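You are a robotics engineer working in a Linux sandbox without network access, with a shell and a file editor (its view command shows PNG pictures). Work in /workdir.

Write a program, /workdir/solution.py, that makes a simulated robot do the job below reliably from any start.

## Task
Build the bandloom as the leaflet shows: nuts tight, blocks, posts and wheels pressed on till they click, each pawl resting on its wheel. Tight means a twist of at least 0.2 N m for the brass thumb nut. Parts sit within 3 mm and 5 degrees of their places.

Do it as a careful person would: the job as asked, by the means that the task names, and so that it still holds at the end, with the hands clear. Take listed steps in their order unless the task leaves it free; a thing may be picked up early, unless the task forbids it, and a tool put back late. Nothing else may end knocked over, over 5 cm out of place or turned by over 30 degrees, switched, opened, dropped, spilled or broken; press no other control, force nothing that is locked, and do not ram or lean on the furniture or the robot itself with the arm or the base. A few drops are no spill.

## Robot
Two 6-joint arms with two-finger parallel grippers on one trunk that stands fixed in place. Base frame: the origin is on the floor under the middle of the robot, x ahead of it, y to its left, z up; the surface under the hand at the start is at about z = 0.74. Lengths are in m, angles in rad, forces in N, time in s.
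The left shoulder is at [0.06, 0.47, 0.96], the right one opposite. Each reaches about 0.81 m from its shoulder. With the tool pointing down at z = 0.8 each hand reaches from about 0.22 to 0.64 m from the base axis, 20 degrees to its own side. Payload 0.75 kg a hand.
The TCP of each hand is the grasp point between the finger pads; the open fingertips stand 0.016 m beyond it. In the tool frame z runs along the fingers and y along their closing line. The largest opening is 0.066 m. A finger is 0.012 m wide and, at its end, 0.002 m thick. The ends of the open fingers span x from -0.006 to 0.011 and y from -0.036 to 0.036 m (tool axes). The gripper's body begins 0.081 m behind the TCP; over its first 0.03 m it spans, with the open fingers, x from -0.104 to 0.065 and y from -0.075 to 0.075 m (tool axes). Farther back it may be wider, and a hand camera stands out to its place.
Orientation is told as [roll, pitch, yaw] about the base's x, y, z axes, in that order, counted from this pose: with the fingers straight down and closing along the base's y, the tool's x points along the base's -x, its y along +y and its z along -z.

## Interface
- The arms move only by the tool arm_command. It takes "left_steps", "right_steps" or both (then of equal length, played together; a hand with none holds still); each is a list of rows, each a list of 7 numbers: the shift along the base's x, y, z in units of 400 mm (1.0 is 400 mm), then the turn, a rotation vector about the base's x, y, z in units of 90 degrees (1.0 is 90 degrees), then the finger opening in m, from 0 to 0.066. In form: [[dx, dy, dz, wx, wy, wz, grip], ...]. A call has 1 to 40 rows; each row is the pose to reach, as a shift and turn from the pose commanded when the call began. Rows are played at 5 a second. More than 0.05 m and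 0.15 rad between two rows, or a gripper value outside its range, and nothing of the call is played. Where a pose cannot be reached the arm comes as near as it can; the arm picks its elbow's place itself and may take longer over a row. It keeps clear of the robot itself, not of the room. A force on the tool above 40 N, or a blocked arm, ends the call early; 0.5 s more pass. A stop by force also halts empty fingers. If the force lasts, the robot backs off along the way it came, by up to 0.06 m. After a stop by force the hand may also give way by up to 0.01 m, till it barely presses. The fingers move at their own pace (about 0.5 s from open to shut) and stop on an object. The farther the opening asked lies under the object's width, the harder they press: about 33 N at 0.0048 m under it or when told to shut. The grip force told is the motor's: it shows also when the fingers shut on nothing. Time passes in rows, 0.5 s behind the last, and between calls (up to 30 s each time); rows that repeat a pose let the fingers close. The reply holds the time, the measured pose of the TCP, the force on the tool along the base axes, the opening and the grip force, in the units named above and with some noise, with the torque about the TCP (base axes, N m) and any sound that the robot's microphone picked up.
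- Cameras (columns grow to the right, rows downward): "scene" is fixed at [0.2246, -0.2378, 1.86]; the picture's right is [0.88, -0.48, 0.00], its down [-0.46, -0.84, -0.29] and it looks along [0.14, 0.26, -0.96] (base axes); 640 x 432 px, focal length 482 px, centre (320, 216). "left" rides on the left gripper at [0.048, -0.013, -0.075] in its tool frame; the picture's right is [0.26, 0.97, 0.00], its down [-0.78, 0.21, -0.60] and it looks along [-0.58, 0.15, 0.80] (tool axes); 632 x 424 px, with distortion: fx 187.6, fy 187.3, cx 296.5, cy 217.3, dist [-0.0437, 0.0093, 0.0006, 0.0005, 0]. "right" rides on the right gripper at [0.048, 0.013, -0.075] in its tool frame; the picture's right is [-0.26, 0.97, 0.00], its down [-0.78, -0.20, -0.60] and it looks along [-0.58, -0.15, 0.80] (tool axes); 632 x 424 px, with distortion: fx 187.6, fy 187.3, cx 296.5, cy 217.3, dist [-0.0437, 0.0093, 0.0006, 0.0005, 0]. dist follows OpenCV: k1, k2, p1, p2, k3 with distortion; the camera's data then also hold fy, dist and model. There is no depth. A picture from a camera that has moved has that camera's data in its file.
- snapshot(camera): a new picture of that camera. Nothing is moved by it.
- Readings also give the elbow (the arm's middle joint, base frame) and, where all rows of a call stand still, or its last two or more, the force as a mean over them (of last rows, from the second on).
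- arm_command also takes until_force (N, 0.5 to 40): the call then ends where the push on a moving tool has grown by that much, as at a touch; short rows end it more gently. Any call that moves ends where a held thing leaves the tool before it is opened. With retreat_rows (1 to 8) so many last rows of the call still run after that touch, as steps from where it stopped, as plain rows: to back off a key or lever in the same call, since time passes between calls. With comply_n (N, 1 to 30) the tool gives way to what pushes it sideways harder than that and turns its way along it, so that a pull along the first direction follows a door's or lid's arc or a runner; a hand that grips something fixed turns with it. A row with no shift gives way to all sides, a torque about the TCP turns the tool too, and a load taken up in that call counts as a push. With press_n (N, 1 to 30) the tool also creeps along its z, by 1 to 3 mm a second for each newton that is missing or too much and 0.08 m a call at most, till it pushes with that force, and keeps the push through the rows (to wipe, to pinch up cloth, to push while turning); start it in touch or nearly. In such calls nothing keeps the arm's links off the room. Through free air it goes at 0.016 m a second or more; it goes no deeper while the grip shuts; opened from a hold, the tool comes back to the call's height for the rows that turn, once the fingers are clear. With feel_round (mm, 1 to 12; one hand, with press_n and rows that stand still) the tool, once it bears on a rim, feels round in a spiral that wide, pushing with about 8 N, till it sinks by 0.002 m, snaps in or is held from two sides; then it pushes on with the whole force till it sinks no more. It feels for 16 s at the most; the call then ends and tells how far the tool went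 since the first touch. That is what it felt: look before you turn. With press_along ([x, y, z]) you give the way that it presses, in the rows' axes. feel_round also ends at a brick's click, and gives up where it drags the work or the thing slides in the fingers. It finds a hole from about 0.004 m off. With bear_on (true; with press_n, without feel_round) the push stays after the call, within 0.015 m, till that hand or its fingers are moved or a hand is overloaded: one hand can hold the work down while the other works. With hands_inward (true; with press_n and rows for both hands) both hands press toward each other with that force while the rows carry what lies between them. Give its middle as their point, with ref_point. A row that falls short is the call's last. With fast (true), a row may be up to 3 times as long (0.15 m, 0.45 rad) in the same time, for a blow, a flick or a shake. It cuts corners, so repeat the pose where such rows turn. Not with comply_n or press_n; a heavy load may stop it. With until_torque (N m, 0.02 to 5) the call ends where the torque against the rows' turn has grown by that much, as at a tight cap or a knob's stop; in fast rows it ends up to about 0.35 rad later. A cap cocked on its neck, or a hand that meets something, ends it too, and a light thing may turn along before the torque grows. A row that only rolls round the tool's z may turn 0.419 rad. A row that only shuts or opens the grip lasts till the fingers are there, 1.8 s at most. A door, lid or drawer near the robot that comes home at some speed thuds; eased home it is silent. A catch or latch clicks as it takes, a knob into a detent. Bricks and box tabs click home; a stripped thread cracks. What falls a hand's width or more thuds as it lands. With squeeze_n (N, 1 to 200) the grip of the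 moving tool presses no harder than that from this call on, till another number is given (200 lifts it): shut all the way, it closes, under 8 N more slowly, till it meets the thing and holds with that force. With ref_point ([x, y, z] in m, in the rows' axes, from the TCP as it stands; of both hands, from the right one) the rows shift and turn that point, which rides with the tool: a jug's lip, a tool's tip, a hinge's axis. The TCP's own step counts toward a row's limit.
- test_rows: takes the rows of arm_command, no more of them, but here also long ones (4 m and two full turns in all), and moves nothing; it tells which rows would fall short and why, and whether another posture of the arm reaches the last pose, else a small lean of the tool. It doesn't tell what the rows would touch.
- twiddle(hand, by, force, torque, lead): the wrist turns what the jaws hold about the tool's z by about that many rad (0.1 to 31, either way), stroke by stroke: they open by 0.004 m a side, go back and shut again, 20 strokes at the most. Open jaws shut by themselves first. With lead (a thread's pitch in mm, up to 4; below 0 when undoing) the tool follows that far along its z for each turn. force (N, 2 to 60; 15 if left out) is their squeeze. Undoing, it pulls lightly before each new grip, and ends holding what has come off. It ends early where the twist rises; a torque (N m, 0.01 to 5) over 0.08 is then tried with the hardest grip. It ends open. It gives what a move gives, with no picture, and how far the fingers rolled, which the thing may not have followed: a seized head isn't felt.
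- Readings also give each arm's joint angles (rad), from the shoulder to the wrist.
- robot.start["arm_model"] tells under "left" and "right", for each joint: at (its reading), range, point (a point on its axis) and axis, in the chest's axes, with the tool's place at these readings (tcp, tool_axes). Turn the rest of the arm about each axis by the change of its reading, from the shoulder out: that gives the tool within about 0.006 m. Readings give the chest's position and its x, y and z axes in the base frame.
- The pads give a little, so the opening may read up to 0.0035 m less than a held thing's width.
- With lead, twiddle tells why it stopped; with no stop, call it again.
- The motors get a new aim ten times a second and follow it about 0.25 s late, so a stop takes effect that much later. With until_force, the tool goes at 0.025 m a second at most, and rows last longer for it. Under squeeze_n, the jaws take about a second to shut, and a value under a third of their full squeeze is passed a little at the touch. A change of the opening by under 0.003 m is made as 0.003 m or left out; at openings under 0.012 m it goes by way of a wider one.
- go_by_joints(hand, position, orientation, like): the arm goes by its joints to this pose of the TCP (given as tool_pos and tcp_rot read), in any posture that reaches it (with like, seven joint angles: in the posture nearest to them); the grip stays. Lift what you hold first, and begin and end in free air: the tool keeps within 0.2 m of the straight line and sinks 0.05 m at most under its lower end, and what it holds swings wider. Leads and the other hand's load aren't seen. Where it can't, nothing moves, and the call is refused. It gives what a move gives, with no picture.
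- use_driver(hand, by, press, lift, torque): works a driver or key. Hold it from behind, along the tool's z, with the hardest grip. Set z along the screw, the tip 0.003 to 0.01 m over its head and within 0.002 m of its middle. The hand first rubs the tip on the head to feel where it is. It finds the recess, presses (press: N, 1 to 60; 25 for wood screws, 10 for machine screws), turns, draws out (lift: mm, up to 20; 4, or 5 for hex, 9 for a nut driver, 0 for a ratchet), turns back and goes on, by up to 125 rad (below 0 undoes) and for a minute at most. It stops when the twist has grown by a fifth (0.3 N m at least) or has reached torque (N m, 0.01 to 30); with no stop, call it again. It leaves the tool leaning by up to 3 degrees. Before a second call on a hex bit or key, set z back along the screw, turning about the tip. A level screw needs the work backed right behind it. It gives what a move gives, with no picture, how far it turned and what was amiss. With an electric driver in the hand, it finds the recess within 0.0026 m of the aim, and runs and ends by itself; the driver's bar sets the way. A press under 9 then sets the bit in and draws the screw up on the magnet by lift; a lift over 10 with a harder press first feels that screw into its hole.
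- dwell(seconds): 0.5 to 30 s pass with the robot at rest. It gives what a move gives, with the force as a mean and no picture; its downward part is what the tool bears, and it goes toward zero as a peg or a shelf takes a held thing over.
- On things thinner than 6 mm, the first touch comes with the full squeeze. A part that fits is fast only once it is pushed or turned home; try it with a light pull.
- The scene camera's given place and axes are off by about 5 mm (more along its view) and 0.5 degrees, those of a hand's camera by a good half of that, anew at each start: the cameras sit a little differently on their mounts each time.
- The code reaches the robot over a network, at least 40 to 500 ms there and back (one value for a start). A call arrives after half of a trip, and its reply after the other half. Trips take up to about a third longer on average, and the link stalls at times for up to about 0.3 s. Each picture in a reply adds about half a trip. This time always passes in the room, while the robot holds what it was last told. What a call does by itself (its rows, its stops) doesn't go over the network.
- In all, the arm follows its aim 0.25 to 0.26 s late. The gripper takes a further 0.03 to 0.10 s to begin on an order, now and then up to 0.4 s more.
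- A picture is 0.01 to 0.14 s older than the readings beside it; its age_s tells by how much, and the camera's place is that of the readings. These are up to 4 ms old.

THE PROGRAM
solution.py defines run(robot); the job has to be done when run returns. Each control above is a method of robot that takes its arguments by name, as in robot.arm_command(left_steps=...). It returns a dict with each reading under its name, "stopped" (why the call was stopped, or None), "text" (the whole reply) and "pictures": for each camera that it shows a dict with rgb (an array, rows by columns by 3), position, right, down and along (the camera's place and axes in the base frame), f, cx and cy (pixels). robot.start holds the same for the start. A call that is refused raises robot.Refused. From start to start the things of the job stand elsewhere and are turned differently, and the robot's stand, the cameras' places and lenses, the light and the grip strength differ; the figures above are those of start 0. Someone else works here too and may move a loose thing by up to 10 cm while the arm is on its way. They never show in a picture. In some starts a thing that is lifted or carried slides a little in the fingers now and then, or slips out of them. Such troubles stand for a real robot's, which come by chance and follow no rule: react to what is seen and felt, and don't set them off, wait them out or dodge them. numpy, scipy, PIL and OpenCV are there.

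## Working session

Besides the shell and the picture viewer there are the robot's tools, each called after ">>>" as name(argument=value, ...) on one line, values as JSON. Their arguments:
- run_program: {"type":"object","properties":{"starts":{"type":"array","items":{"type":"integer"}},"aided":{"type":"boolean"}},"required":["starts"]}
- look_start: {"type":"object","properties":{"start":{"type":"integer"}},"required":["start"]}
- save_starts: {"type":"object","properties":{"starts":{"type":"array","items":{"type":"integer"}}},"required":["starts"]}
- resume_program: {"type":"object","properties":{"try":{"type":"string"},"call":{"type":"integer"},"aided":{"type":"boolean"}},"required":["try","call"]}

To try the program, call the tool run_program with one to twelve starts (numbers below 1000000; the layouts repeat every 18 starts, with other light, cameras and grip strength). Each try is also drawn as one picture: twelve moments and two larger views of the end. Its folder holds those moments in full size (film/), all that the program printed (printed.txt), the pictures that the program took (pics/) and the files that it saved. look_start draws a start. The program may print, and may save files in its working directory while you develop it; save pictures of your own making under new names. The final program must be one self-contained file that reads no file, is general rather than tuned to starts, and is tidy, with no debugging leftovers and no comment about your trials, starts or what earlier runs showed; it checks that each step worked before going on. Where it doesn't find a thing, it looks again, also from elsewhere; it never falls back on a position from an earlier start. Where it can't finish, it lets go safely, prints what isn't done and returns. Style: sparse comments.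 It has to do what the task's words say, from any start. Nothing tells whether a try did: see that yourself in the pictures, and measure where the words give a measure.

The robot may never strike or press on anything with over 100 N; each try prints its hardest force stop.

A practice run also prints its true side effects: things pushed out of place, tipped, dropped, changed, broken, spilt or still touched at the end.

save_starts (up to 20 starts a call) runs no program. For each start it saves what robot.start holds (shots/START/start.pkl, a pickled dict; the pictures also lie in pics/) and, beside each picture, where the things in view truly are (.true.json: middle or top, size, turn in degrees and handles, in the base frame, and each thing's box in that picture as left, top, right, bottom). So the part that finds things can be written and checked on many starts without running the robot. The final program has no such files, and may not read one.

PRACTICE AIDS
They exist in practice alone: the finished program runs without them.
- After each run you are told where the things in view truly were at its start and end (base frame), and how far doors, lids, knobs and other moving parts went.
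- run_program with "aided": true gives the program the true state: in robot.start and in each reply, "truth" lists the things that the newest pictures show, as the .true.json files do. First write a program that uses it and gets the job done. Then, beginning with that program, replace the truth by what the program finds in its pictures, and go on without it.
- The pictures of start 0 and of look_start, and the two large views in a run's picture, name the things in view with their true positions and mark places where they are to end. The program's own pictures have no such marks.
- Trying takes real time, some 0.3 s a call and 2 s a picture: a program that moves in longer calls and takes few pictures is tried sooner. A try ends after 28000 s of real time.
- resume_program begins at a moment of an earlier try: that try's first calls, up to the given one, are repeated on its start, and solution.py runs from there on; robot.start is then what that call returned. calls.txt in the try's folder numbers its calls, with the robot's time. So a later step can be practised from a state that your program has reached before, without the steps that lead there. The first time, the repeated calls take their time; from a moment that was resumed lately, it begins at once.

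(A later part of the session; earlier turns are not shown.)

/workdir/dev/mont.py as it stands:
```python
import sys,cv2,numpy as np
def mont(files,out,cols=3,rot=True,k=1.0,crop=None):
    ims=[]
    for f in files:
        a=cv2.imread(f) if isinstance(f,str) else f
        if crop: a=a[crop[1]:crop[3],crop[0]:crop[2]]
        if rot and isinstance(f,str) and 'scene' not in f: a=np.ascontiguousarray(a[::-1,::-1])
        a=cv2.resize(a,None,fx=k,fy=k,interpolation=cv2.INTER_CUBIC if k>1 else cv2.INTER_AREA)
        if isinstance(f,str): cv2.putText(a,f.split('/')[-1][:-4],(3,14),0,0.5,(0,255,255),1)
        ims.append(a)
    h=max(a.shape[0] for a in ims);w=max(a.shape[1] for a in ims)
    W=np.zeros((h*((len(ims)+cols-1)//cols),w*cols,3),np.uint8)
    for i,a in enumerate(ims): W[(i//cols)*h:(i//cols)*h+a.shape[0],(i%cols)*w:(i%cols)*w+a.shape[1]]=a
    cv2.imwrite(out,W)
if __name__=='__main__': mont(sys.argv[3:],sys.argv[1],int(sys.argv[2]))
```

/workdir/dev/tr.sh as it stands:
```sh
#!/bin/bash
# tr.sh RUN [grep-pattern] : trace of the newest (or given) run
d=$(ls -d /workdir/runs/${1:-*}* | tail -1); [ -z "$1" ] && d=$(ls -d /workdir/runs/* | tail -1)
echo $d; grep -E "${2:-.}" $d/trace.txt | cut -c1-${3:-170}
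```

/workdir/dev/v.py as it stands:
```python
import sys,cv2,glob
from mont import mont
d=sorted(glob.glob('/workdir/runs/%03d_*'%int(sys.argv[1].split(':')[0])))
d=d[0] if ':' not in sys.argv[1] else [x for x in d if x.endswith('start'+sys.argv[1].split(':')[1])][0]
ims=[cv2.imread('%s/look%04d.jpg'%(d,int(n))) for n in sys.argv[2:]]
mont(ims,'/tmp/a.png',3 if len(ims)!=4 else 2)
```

```bash
cd /workdir; dev/tr.sh "" . 130 | grep -v "  loom [0-9]" | grep -v -E "hold |checkpoint|seen|across|loom fit 0.7" | cut -c1-100 | sed 's/\[\([0-9]*\)\] */\1 /; s/  */ /g' | head -230
```

```text
/workdir/runs/038_start0
734 placed 0.3 0.6 0.3 -3.6 0.0 6.1 0.75
735 ADRIFT right -9.6 -0.3 33.4 -8.7 -1.5 1.8
738 plan block 3.2 ['R27', 'L13']
747 close right block miss 0.4 0.0 0.4 0.0 1.3 0.7 gap 27.0 27.4 33.4
749 plan block 3.2 ['R27', 'L13']
759 close left block miss -0.4 -0.9 -0.5 -0.5 0.1 1.5 gap 12.9 13.4 32.6
763 plan block 0.2 ['L13']
770 hover -0.3 -0.3 19.1 -2.5 0.6 2.0
771 tap -0.4 1.4 17.0 4.2 0.6 -0.3 [-5.7 2.9 3.2]
773 spiral -2.6 -0.2 10.6 -5.8 -15.6 2.3 [ 6. -4.3 -1.6]
774 tap -1.6 2.7 7.7 10.0 -1.5 9.3 [ 1.5 -0.2 4.9]
775 >> arm_command the left tool went since the first touch: [-0.007, 0.0016, -0.0048]
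776 felt -1.3 -1.5 3.1 81.1 15.7 -2.6 [ 7.6 -3.8 6.9]
777 tap -1.4 -0.6 3.4 -2.2 -1.8 -1.2 [ 1.1 -0.2 5.5]
779 press 6 0.6 0.8 0.4 [10.9 -5.4 9.5]
780 press 10 0.6 0.7 0.3 [ 7.1 -4. 9.1]
781 press 14 0.7 0.5 0.1 [ 6.7 -2.1 11.6]
782 press 18 0.6 0.4 -0.1 [ 7. -3.7 13.1]
783 press 22 0.6 -0.0 -0.4 [ 5.2 -3.5 15.4]
784 press 26 0.5 -0.3 -0.4 [ 5.1 -2.6 16.2]
785 >> arm_command heard: snap
785 press 30 0.7 0.3 -1.2 [10. -4.4 18.3]
789 placed 0.5 1.7 -0.5 90.3 13.1 0.4 0.60
792 plan block 4.6 ['R12', 'L13']
802 close right block miss -0.4 -0.5 -0.1 1.5 -1.6 0.4 gap 11.0 11.8 33.1
804 plan block 3.4 ['R11', 'L13']
814 close left block miss 0.9 -2.3 -1.5 4.3 -0.3 2.9 gap 13.3 13.4 32.7
818 plan block 1.0 ['L13']
826 hover 1.8 -0.1 20.1 0.5 -3.6 -0.9
827 tap 2.4 1.1 18.5 5.9 -14.3 4.5 [ 5.4 -5.5 4.4]
829 spiral -2.2 0.6 10.7 7.7 4.5 -0.7 [ 1.8 -1.9 1.4]
830 tap -1.2 1.8 5.1 6.4 -6.3 -1.2 [ 7.4 -3.8 3.2]
831 tap -0.8 2.1 4.3 8.0 -9.5 7.5 [ 7. -4.8 4.3]
833 tap -0.9 -2.8 5.7 -4.2 3.3 1.2 [-2.3 1.3 -0.1]
834 tap -0.5 0.3 2.8 -3.9 1.1 8.3 [ 9.4 -7.8 0.1]
835 press 6 0.1 -0.0 -0.3 [-1.1 1.4 7.9]
836 press 10 0.1 -0.0 -0.4 [-1.4 3. 10.4]
837 press 14 -0.0 -0.3 -1.2 [ 2.3 -1.2 12.6]
838 press 18 -0.0 -0.2 -1.2 [ 0.5 0. 14.8]
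839 press 22 0.0 -0.3 -1.3 [-0.8 -0.7 17.4]
840 >> arm_command heard: snap
840 press 26 0.2 0.0 -1.9 [ 4. -3. 18.]
844 placed 0.1 0.3 0.0 35.9 11.4 14.3 0.57
847 plan block 4.1 ['R27', 'L13']
855 close right block miss 0.7 -0.5 0.0 -4.2 2.0 -0.7 gap 27.0 27.4 33.1
857 plan block 2.8 ['R27', 'L13']
867 close left block miss 1.4 3.4 1.8 -8.5 5.1 0.3 gap 12.9 13.4 33.0
871 plan block 0.2 ['L13']
879 hover 1.2 1.3 20.5 6.0 -6.2 1.7
880 tap 1.3 -2.8 11.1 -4.9 2.2 -3.3 [-0.1 -1.1 -1.2]
881 tap 1.3 -0.4 5.8 -0.7 -1.8 -4.6 [-1.4 -0.9 2.6]
882 tap 1.2 0.9 2.6 6.3 -5.9 5.7 [-3.4 2.7 10.5]
884 press 6 1.1 -0.7 0.2 [ 0.9 -1.7 12.3]
885 press 10 1.0 -0.7 0.1 [ 0.7 -2. 14. ]
886 press 14 1.0 -0.8 0.1 [ 1. -2. 13.9]
887 press 18 1.0 -0.9 0.0 [-0.6 -1.2 16.7]
888 >> arm_command heard: snap
888 press 22 0.4 -1.2 -0.8 [ 1.3 -1.2 20.3]
892 placed -1.0 0.0 0.1 9.8 -20.0 -12.1 0.61
895 plan block 4.7 ['R12', 'L13']
902 close right block miss 0.9 -0.0 0.5 0.8 2.3 -0.2 gap 11.0 11.8 32.7
904 plan block 2.5 ['R11', 'L13']
914 close left block miss -1.3 -0.9 0.5 6.6 1.0 0.8 gap 12.9 13.4 32.6
918 plan block 0.2 ['L13']
926 hover -0.1 -0.0 19.5 -0.3 -1.3 -1.7
927 tap 2.2 -0.9 9.4 1.2 -5.6 3.9 [ 2.7 -7. -1.6]
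928 tap 1.9 0.2 2.7 5.4 -12.9 -2.8 [ 1.2 -3.8 1.2]
929 tap 2.0 0.5 2.6 6.2 -13.7 -2.2 [ 1.9 -4.4 7.4]
931 press 6 0.9 -0.7 -0.5 [ 2.7 -3.8 12.7]
932 press 10 0.7 -0.9 -0.4 [-1.2 1.4 9.9]
933 press 14 0.7 -0.9 -0.6 [-1.5 3.2 13.8]
934 press 18 0.7 -1.0 -0.6 [-0.9 2.8 16.8]
935 press 22 0.7 -1.0 -0.8 [ 2.5 -5. 20.3]
936 >> arm_command heard: snap
936 press 26 0.4 -1.0 -1.5 [ 1.7 -4. 21.7]
940 placed 0.1 0.2 0.1 -7.1 -43.8 -15.5 0.60
943 plan wheel 1.9 ['L31']
952 close left wheel miss 0.6 -0.4 -0.1 -1.1 0.9 -3.5 gap 29.3 30.8 33.5
954 plan wheel 0.7 ['L29']
962 hover 1.5 -15.1 2.0 6.1 -3.8 0.5
963 tap 1.2 -14.7 -2.7 -5.1 -4.0 -6.1 [-2.5 0.2 -0.9]
965 spiral -1.3 -11.7 3.7 162.9 -184.0 -57.0 [-0.1 -1.6 -4. ]
966 tap 0.5 -6.3 2.1 0.9 -1.3 -5.0 [-0.4 -0.2 -1.6]
967 tap 1.5 -0.8 1.4 3.0 -1.9 -5.3 [-1.3 0.5 3.5]
970 placed -1.4 -1.4 0.3 13.9 -0.0 27.9 0.66
979 >> arm_command heard: snap
979 pinch 47.1 32.8 -1.2 0.5 0.0 0.5 2.6 -19.5
984 plan wheel 1.7 ['R31']
991 close right wheel miss -0.1 -0.5 0.8 5.6 -0.4 -5.9 gap 30.4 30.8 33.0
993 plan wheel 0.8 ['R30']
1002 hover -1.5 -17.9 0.9 -0.1 2.5 2.9
1003 tap -0.7 -15.3 -0.5 -4.0 -3.6 2.7 [-0.2 0.4 -0.2]
1004 tap -0.8 -12.8 -0.2 -1.7 -2.2 5.3 [0.6 4.6 0.1]
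1005 tap -0.2 -12.7 -0.2 -2.0 -6.5 7.8 [-2.3 -2.9 -0.6]
1007 spiral 1.8 -14.4 -2.2 -6.1 2.0 10.3 [-2.5 -5.7 -0.7]
1008 tap 0.1 -12.9 -1.2 -4.7 -7.8 7.1 [-2. 0.3 -1.5]
1010 spiral 0.7 -14.3 -0.9 1.3 1.7 10.7 [-0.7 3.1 -2.4]
1011 tap -0.9 -13.1 -1.3 -4.9 -2.0 6.1 [-0.6 1.5 -1.1]
1017 hover 0.2 -13.6 -0.1 -0.7 -1.1 -3.1
1018 tap -2.4 -13.0 -0.2 -1.5 0.1 8.1 [0.1 3.6 0.7]
1020 spiral 2.0 -14.4 -0.3 -2.1 -2.3 -2.2 [-2.5 -6.2 0.8]
1021 tap -2.2 -13.1 -0.4 -2.2 3.3 5.5 [-0.7 4.3 -0.7]
1023 spiral 1.5 -14.6 -0.2 -7.9 3.8 6.5 [-0.5 7. -0.4]
1024 tap 1.3 -13.4 -1.5 -4.0 -5.1 7.4 [-1.4 1.9 -0.7]
1028 hover 0.5 -15.3 -0.0 3.2 1.4 -4.1
1029 tap 0.4 -13.2 -0.8 -3.3 -3.7 -0.3 [-0.3 1.6 -0.6]
1030 tap -0.0 -13.1 -0.7 -4.0 -6.0 7.7 [-1.2 -0.7 -0.7]
1032 spiral 0.6 -14.4 -0.0 5.6 4.9 15.1 [ 0.2 6.6 -3.3]
1033 tap 0.1 -13.2 -0.2 -6.4 -3.1 10.8 [-1.5 1.4 -0.8]
1035 spiral 1.1 -14.5 1.3 -10.8 -0.0 -0.5 [-2.6 -1.7 -3.1]
1036 tap -2.6 -13.2 0.9 -5.4 6.6 3.9 [-0.2 4.6 0. ]
1042 hover 0.9 -16.1 -1.6 -1.5 -2.5 0.3
1043 tap 0.5 -13.6 -2.3 -3.8 -4.9 4.4 [-0.5 3. -1.6]
1044 tap -0.6 -13.4 0.2 -3.8 -4.6 4.5 [-0.3 2.3 -0.4]
1046 spiral 0.0 -14.4 0.5 1.4 6.5 2.5 [-1.7 -1.6 0.3]
1047 tap -0.9 -13.1 0.3 -1.1 -4.7 3.3 [-2. -1.1 0.3]
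1049 spiral 0.7 -14.7 -3.2 21.4 -14.1 16.3 [-3.1 -4.1 1.5]
1050 tap -1.7 -13.4 1.9 -1.9 2.6 9.7 [-1.1 1.6 -1.4]
1051 MISHAP the wheel does not go in
1052 plan wheel 0.9 ['R30']
1060 hover 3.2 -17.9 -2.7 -3.7 -7.1 -1.8
1061 tap -0.9 -13.4 -0.6 -4.0 0.0 -2.9 [-0.7 0.2 -1.2]
1062 tap -2.3 -13.2 0.1 1.0 0.9 9.3 [-2. 0.3 -0.9]
1064 spiral 3.2 -14.9 -0.9 -24.6 6.9 4.2 [ 0.4 6.7 -3.2]
1065 tap 1.5 -13.5 -0.5 -3.1 -5.1 7.2 [-1.2 -0.7 -1.9]
1067 spiral 1.6 -14.8 0.3 -10.3 4.2 6.1 [-1. 1.4 0.7]
1068 tap -0.3 -13.7 0.4 -2.3 -3.2 6.4 [-1.5 3.7 -1.4]
1074 hover 0.7 -16.5 -0.5 -0.5 -3.4 2.3
1075 tap -1.1 -13.3 0.1 -1.0 0.1 8.0 [-1.2 3.3 -0.5]
1076 tap -0.8 -13.3 0.2 -1.0 -2.6 6.0 [-1.2 2.7 -0.9]
1078 spiral 0.1 -10.4 1.5 19.1 9.6 19.7 [-1.3 -5.5 3.8]
1079 tap -1.1 -7.5 2.3 3.9 4.2 10.1 [0.2 2.5 0.7]
1080 tap -0.9 -5.3 2.4 2.8 3.7 10.5 [-1.3 0.6 0. ]
1081 tap -1.0 -1.2 2.2 3.3 8.0 5.9 [-1.1 0.4 0.4]
1084 placed 1.7 -2.3 0.1 11.8 0.0 -5.2 0.58
1092 >> arm_command heard: snap
1092 pinch 47.5 33.4 1.0 0.0 0.6 -0.6 -5.9 11.0
1096 plan pawl 4.0 ['R17', 'L8']
1106 close right pawl miss 1.8 2.6 -1.0 -6.7 3.6 -3.2 gap 16.0 17.2 32.9
1108 plan pawl 3.4 ['R16', 'L8']
1118 close left pawl miss 0.5 -1.2 -1.3 0.3 3.7 -1.4 gap 7.6 8.4 32.8
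1122 plan pawl 1.5 ['L8']
1131 hover -0.3 -18.2 -0.7 -0.6 3.7 -0.4
1132 tap -0.0 -14.2 -2.1 -6.5 -0.3 -1.6 [-1.5 0.5 -0.7]
1133 tap 0.5 -14.1 -3.1 -9.9 5.6 -12.2 [-2.1 -0.7 0.6]
1135 spiral -0.9 -13.9 -0.4 -6.9 18.0 -5.4 [-3.2 1. 0.2]
1136 tap 2.1 -10.5 0.9 -4.2 -2.8 -2.1 [ 0.2 -1.7 -0.3]
1137 tap 1.5 -9.9 -0.5 -11.5 1.3 -10.1 [ 0.5 -2.9 0.3]
1139 spiral 0.5 -9.6 -1.6 -22.8 9.1 -3.0 [-1.7 -0.5 -1.2]
1140 tap 1.1 -10.0 -1.6 -10.0 5.4 -18.5 [-1.6 -2.8 -0.3]
1146 hover -0.2 -13.1 1.0 -2.1 7.0 -4.2
1147 tap 0.1 -12.4 -0.3 -7.7 5.9 -9.4 [-1.8 -0.9 0.1]
1149 spiral 0.8 -12.3 -0.7 7.9 4.6 -7.1 [-3.4 -1.2 1.5]
1150 tap 1.4 -11.0 -2.0 -4.7 11.0 -20.6 [-0.9 -3.4 0.4]
1152 spiral -1.0 -8.5 -1.2 -20.4 -5.5 23.9 [-1.5 0.7 0.5]
1153 tap 1.4 -4.6 1.5 -1.3 2.2 -13.8 [ 0.6 -5.1 0. ]
1154 tap 0.3 -3.3 0.1 -3.4 4.6 -15.9 [-1.2 -1.8 -0.2]
1157 placed 1.0 2.4 -0.1 -1.9 13.8 106.7 0.48
1160 plan pawl 3.7 ['R17', 'L8']
1168 close right pawl miss -0.2 0.4 0.4 1.6 2.8 -0.1 gap 16.0 17.2 32.9
1170 plan pawl 3.2 ['R16', 'L8']
1178 close left pawl miss -0.4 -0.0 0.1 -0.1 0.5 0.7 gap 7.6 8.4 33.1
1182 plan pawl 0.6 ['L8']
1191 hover -1.4 -18.5 -1.3 0.3 4.6 -1.8
1192 tap -0.1 -15.6 -2.3 0.7 9.3 -4.1 [-0.2 -0.5 0. ]
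1193 tap 2.0 -13.3 -0.2 -2.9 -1.2 -3.7 [ 0.1 2. -0.9]
1194 tap 2.0 -11.7 -0.2 -1.3 -1.0 -5.8 [ 0.1 -1.1 0.7]
1196 spiral 0.2 -5.8 -1.3 4.9 -5.1 5.8 [-1.3 0.7 1.5]
1197 tap 1.1 0.2 -1.3 1.0 -1.2 -4.8 [ 1.6 -5.8 0.2]
1200 placed -0.4 -2.9 -0.3 -1.5 -22.3 0.9 0.64
1203 plan post 3.4 ['R25', 'L16']
1213 close right post miss 1.0 1.5 0.0 -3.7 3.4 0.8 gap 24.3 24.9 33.2
1215 plan post 3.2 ['R24', 'L16']
1223 close left post miss -0.1 -0.5 0.7 2.9 0.9 -0.3 gap 15.2 15.8 32.7
1227 plan post 0.0 ['L15']
1235 hover 0.5 -1.3 12.6 -3.1 1.1 1.7
1236 tap 0.9 -0.5 3.7 0.4 -0.7 -0.0 [ 6.9 -6.5 2.8]
1237 tap 1.7 0.1 3.5 3.4 -4.8 -6.0 [-1.4 0.1 3.3]
1239 press 6 0.7 -0.9 -0.2 [-1. 0.5 7.9]
1240 press 10 0.6 -0.8 -0.6 [-0.1 -2.1 11.8]
1241 >> arm_command heard: snap
1241 press 14 1.0 -1.2 -1.4 [ 3.5 -3.6 13.6]
1245 placed -0.4 -0.0 0.1 -3.3 14.8 -12.5 0.66
1248 plan post 6.8 ['R27', 'L16']
1258 close right post miss 1.3 0.2 -0.8 1.3 1.3 -3.2 gap 26.2 26.8 32.9
1260 plan post 2.4 ['R26', 'L16']
1270 close left post miss 0.6 -1.1 -1.0 1.0 2.5 -0.7 gap 15.2 15.8 33.0
1274 plan post 0.0 ['L15']
1283 hover -1.1 0.3 13.5 0.8 4.0 -1.7
1284 tap -0.5 -0.0 6.2 0.2 1.0 -0.0 [ 2.4 -1.5 0.7]
1285 tap 3.2 1.2 4.3 6.4 -14.5 -1.0 [-3.7 3.5 8.1]
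1287 tap -1.2 -0.8 5.8 3.4 -1.9 -2.1 [ 0.7 -0.9 -1.9]
1288 press 6 -0.4 -0.2 -1.3 [ 2.6 -3.5 7.4]
1289 press 10 -0.4 -0.3 -1.5 [ 2.7 -3.9 10. ]
1290 press 14 -0.4 -0.5 -1.8 [ 1.6 -1.2 10.1]
1291 press 18 -0.8 -0.9 -1.8 [ 1.5 -1.8 12.8]
1292 press 22 -0.8 -1.2 -1.8 [ 0.8 -3.1 13.8]
1293 press 26 -0.8 -1.2 -1.9 [ 1.7 -2.2 18.2]
1294 press 30 -0.8 -1.3 -1.9 [ 0.9 -3. 20.2]
1295 press 34 -0.8 -1.3 -1.9 [ 1.3 -2. 22.6]
1296 press 38 -0.7 -1.3 -2.0 [ 1.4 -2. 23.8]
1297 press 42 -0.5 -1.4 -2.2 [ 0.8 -3.3 25.7]
1301 placed 0.0 0.1 0.1 0.5 0.4 39.6 0.72
1310 press 6 0.1 -0.2 -0.2 [-0.1 0.3 11.3]
1311 press 10 -0.1 -0.3 -0.2 [ 0.3 0.8 12.3]
1312 press 14 0.1 -0.1 -0.4 [ 1.1 -1.5 17.2]
1313 press 18 -0.0 -0.2 -0.4 [ 1.7 -2.1 17.4]
1314 >> arm_command heard: snap
1314 press 22 -0.1 -0.1 -1.4 [-0.3 -1.5 18.5]
1319 plan bobbin 1.1 ['R32']
1327 close right bobbin miss 0.5 0.1 0.4 -0.6 3.1 1.2 gap 28.9 32.0 33.1
1329 MISHAP the fingers missed the bobbin
1331 lost bobbin [ 0.439 -0.3938 0.7528]
1339 search ['bobbin'] [ 0.439 -0.3938 0.7528] 0.04590793826993303 []
1351 search ['bobbin'] [ 0.439 -0.3938 0.7528] 0.13590793826993303 [(array([ 0.44 , -0.3883, 0
1351 plan bobbin 0.6 ['R32']
1360 close right bobbin miss -0.4 -0.4 0.4 2.3 2.0 -0.8 gap 0.0 32.0 26.1
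1362 MISHAP the fingers missed the bobbin
1364 lost bobbin [ 0.4393 -0.3883 0.764 ]
1372 search ['bobbin'] [ 0.4393 -0.3883 0.764 ] 0.04590793826993303 [(array([ 0.4386, -0.3941, 0
1372 plan bobbin 1.3 ['R32']
1382 close right bobbin miss -0.3 -0.4 2.0 -3.0 -1.6 -3.2 gap 28.5 32.0 32.9
1384 MISHAP the fingers missed the bobbin
1384 GAVE UP bobbin the fingers missed the bobbin
1386 lost bobbin [ 0.4385 -0.3932 0.7528]
1394 search ['bobbin'] [ 0.4385 -0.3932 0.7528] 0.04590793826993303 []
1406 search ['bobbin'] [ 0.4385 -0.3932 0.7528] 0.13590793826993303 []
1406 plan heddle 0.2 ['L7']
1416 close left heddle miss 1.2 1.1 -1.7 -2.7 -0.4 1.3 gap 6.8 7.2 33.0
```

```bash
cd /workdir; dev/tr.sh "" . 130 | grep -v "  loom [0-9]" | tail -12 | cut -c1-100; grep -E "^\[(9[5-6][0-9]|99[0-9]|10[0-8][0-9])\].*hold " runs/038_start0/trace.txt | cut -c1-60; cd dev; python v.py 38 965 999 1020 1078 1157 1323
```

```text
[1422]   hold 0.9 -0.1 -0.7 -1.3 -41.7 6.8 fit 0.65
[1426]   hover 0.6 -0.3 16.9 -1.0 0.6 0.9
[1427]   tap -0.1 -0.2 7.8 -3.8 5.7 0.8 [-0.7  0.7 -1. ]
[1428]   tap 0.7 1.8 1.4 6.5 -2.2 -1.9 [ 3.2 -2.8  2.7]
[1429]   hold -0.4 0.0 0.0 -11.4 -30.3 2.0 fit 0.67
[1430]   tap -0.1 -1.4 4.3 2.1 1.6 -2.1 [ 0.4  0.  -1. ]
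[1431]   tap -0.0 -1.2 4.3 -0.7 2.8 -2.1 [ 2.  -2.1 -0.4]
[1432]   tap 0.1 -0.3 5.6 0.3 1.4 -0.5 [0.6 0.2 0.1]
[1432] == checkpoint 1432 inserted heddle cpu 50
[1435]   placed 0.2 -0.2 0.1 -1.2 15.1 5.7 0.70
[1435] == checkpoint 1434 placed heddle cpu 51
[1438]   loom fit 0.74 0.74 0.0 0.1 0.0 -0.0 -0.0 3.9
[954]   hold -0.4 0.4 1.9 -3.2 -3.9 8.6 fit 0.60
[956]   hold 0.7 -0.6 -0.9 17.5 22.8 -25.1 fit 0.58
[958]   hold 0.7 -0.4 -0.6 10.6 31.2 -21.4 fit 0.61
[965]   hold 0.1 1.0 -2.0 -184.6 172.3 -28.4 fit 0.68
[993]   hold 1.6 -0.4 -0.0 -13.2 26.8 -0.9 fit 0.50
[996]   hold 0.3 -1.1 -0.3 23.0 20.4 -41.5 fit 0.55
[998]   hold 0.1 -0.2 0.0 9.4 24.4 -9.3 fit 0.58
[1007]   hold -0.2 -0.2 0.0 5.9 -2.9 -4.5 fit 0.57
[1010]   hold -0.2 -0.0 0.3 2.7 6.5 -2.5 fit 0.57
[1013]   hold 0.1 0.0 -0.1 1.9 -7.5 1.7 fit 0.58
[1020]   hold -0.1 -0.0 0.1 -0.5 0.8 1.9 fit 0.58
[1023]   hold -0.1 -0.0 0.2 1.7 -2.0 0.2 fit 0.58
[1026]   hold 0.1 0.0 -0.2 -0.2 -1.2 1.4 fit 0.58
[1032]   hold -0.1 -0.1 0.1 2.3 9.8 -2.6 fit 0.59
[1035]   hold 0.1 0.0 0.0 -0.7 -5.8 2.7 fit 0.57
[1038]   hold 0.1 -0.0 -0.1 4.8 -4.3 -2.2 fit 0.59
[1046]   hold -0.1 0.0 0.3 0.9 4.9 3.4 fit 0.57
[1049]   hold -0.9 -0.7 0.4 -5.6 30.1 -15.1 fit 0.57
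[1054]   hold 1.2 -0.1 2.5 -6.6 -40.3 1.6 fit 0.56
[1056]   hold -0.2 0.2 0.1 3.0 -23.4 2.2 fit 0.60
[1064]   hold -0.6 0.1 0.6 -3.1 -19.2 8.9 fit 0.57
[1067]   hold -0.1 -0.0 -0.0 0.3 -7.9 0.5 fit 0.59
[1070]   hold 0.2 0.0 -0.1 4.3 5.8 0.3 fit 0.59
[1078]   hold -0.4 -0.2 0.0 9.7 3.9 -12.8 fit 0.53[ WARN:0@0.013] global loadsave.cpp:275 findDecoder imread_('/workdir/runs/038_start0/look0999.jpg'): can't open/read file: check file path/integrity
Traceback (most recent call last):
  File "/workdir/dev/v.py", line 6, in <module>
    mont(ims,'/tmp/a.png',3 if len(ims)!=4 else 2)
    ~~~~^^^^^^^^^^^^^^^^^^^^^^^^^^^^^^^^^^^^^^^^^^
  File "/workdir/dev/mont.py", line 8, in mont
    a=cv2.resize(a,None,fx=k,fy=k,interpolation=cv2.INTER_CUBIC if k>1 else cv2.INTER_AREA)
cv2.error: OpenCV(4.12.0) /io/opencv/modules/imgproc/src/resize.cpp:4208: error: (-215:Assertion failed) !ssize.empty() in function 'resize'
```

View /tmp/a.png

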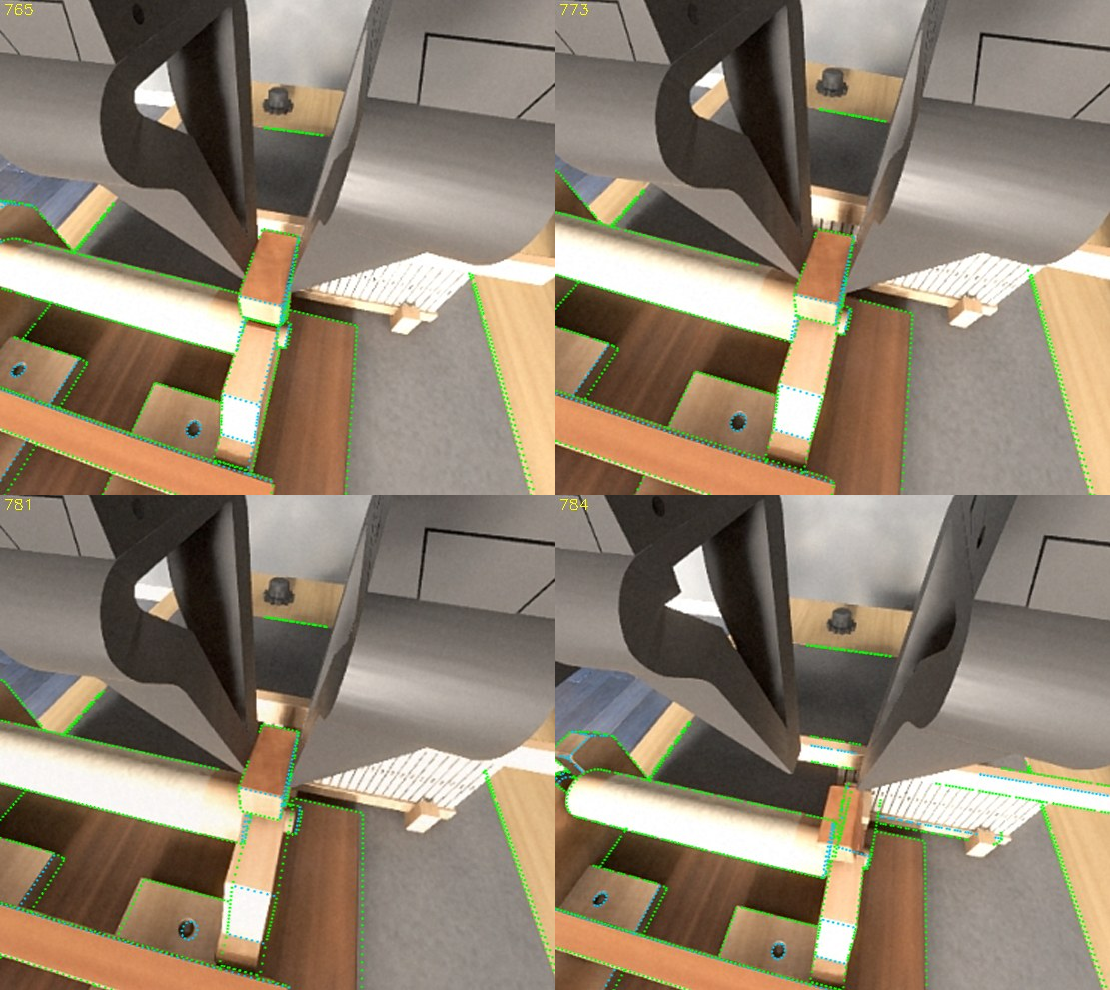

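```bash
cd /workdir/dev; cat > v.py <<'EOF'
import sys,cv2,glob,os
from mont import mont
d=sorted(glob.glob('/workdir/runs/%03d_*'%int(sys.argv[1].split(':')[0])))
d=d[0] if ':' not in sys.argv[1] else [x for x in d if x.endswith('start'+sys.argv[1].split(':')[1])][0]
fs=glob.glob(d+'/look*.jpg')
ims=[cv2.imread(min(fs,key=lambda f:abs(int(f[-8:-4])-int(n)))) for n in sys.argv[2:]]
mont(ims,'/tmp/a.png',3 if len(ims)!=4 else 2)
EOF
python v.py 38 958 965 1020 1078 1157 1323
```

```text
(no output)
```

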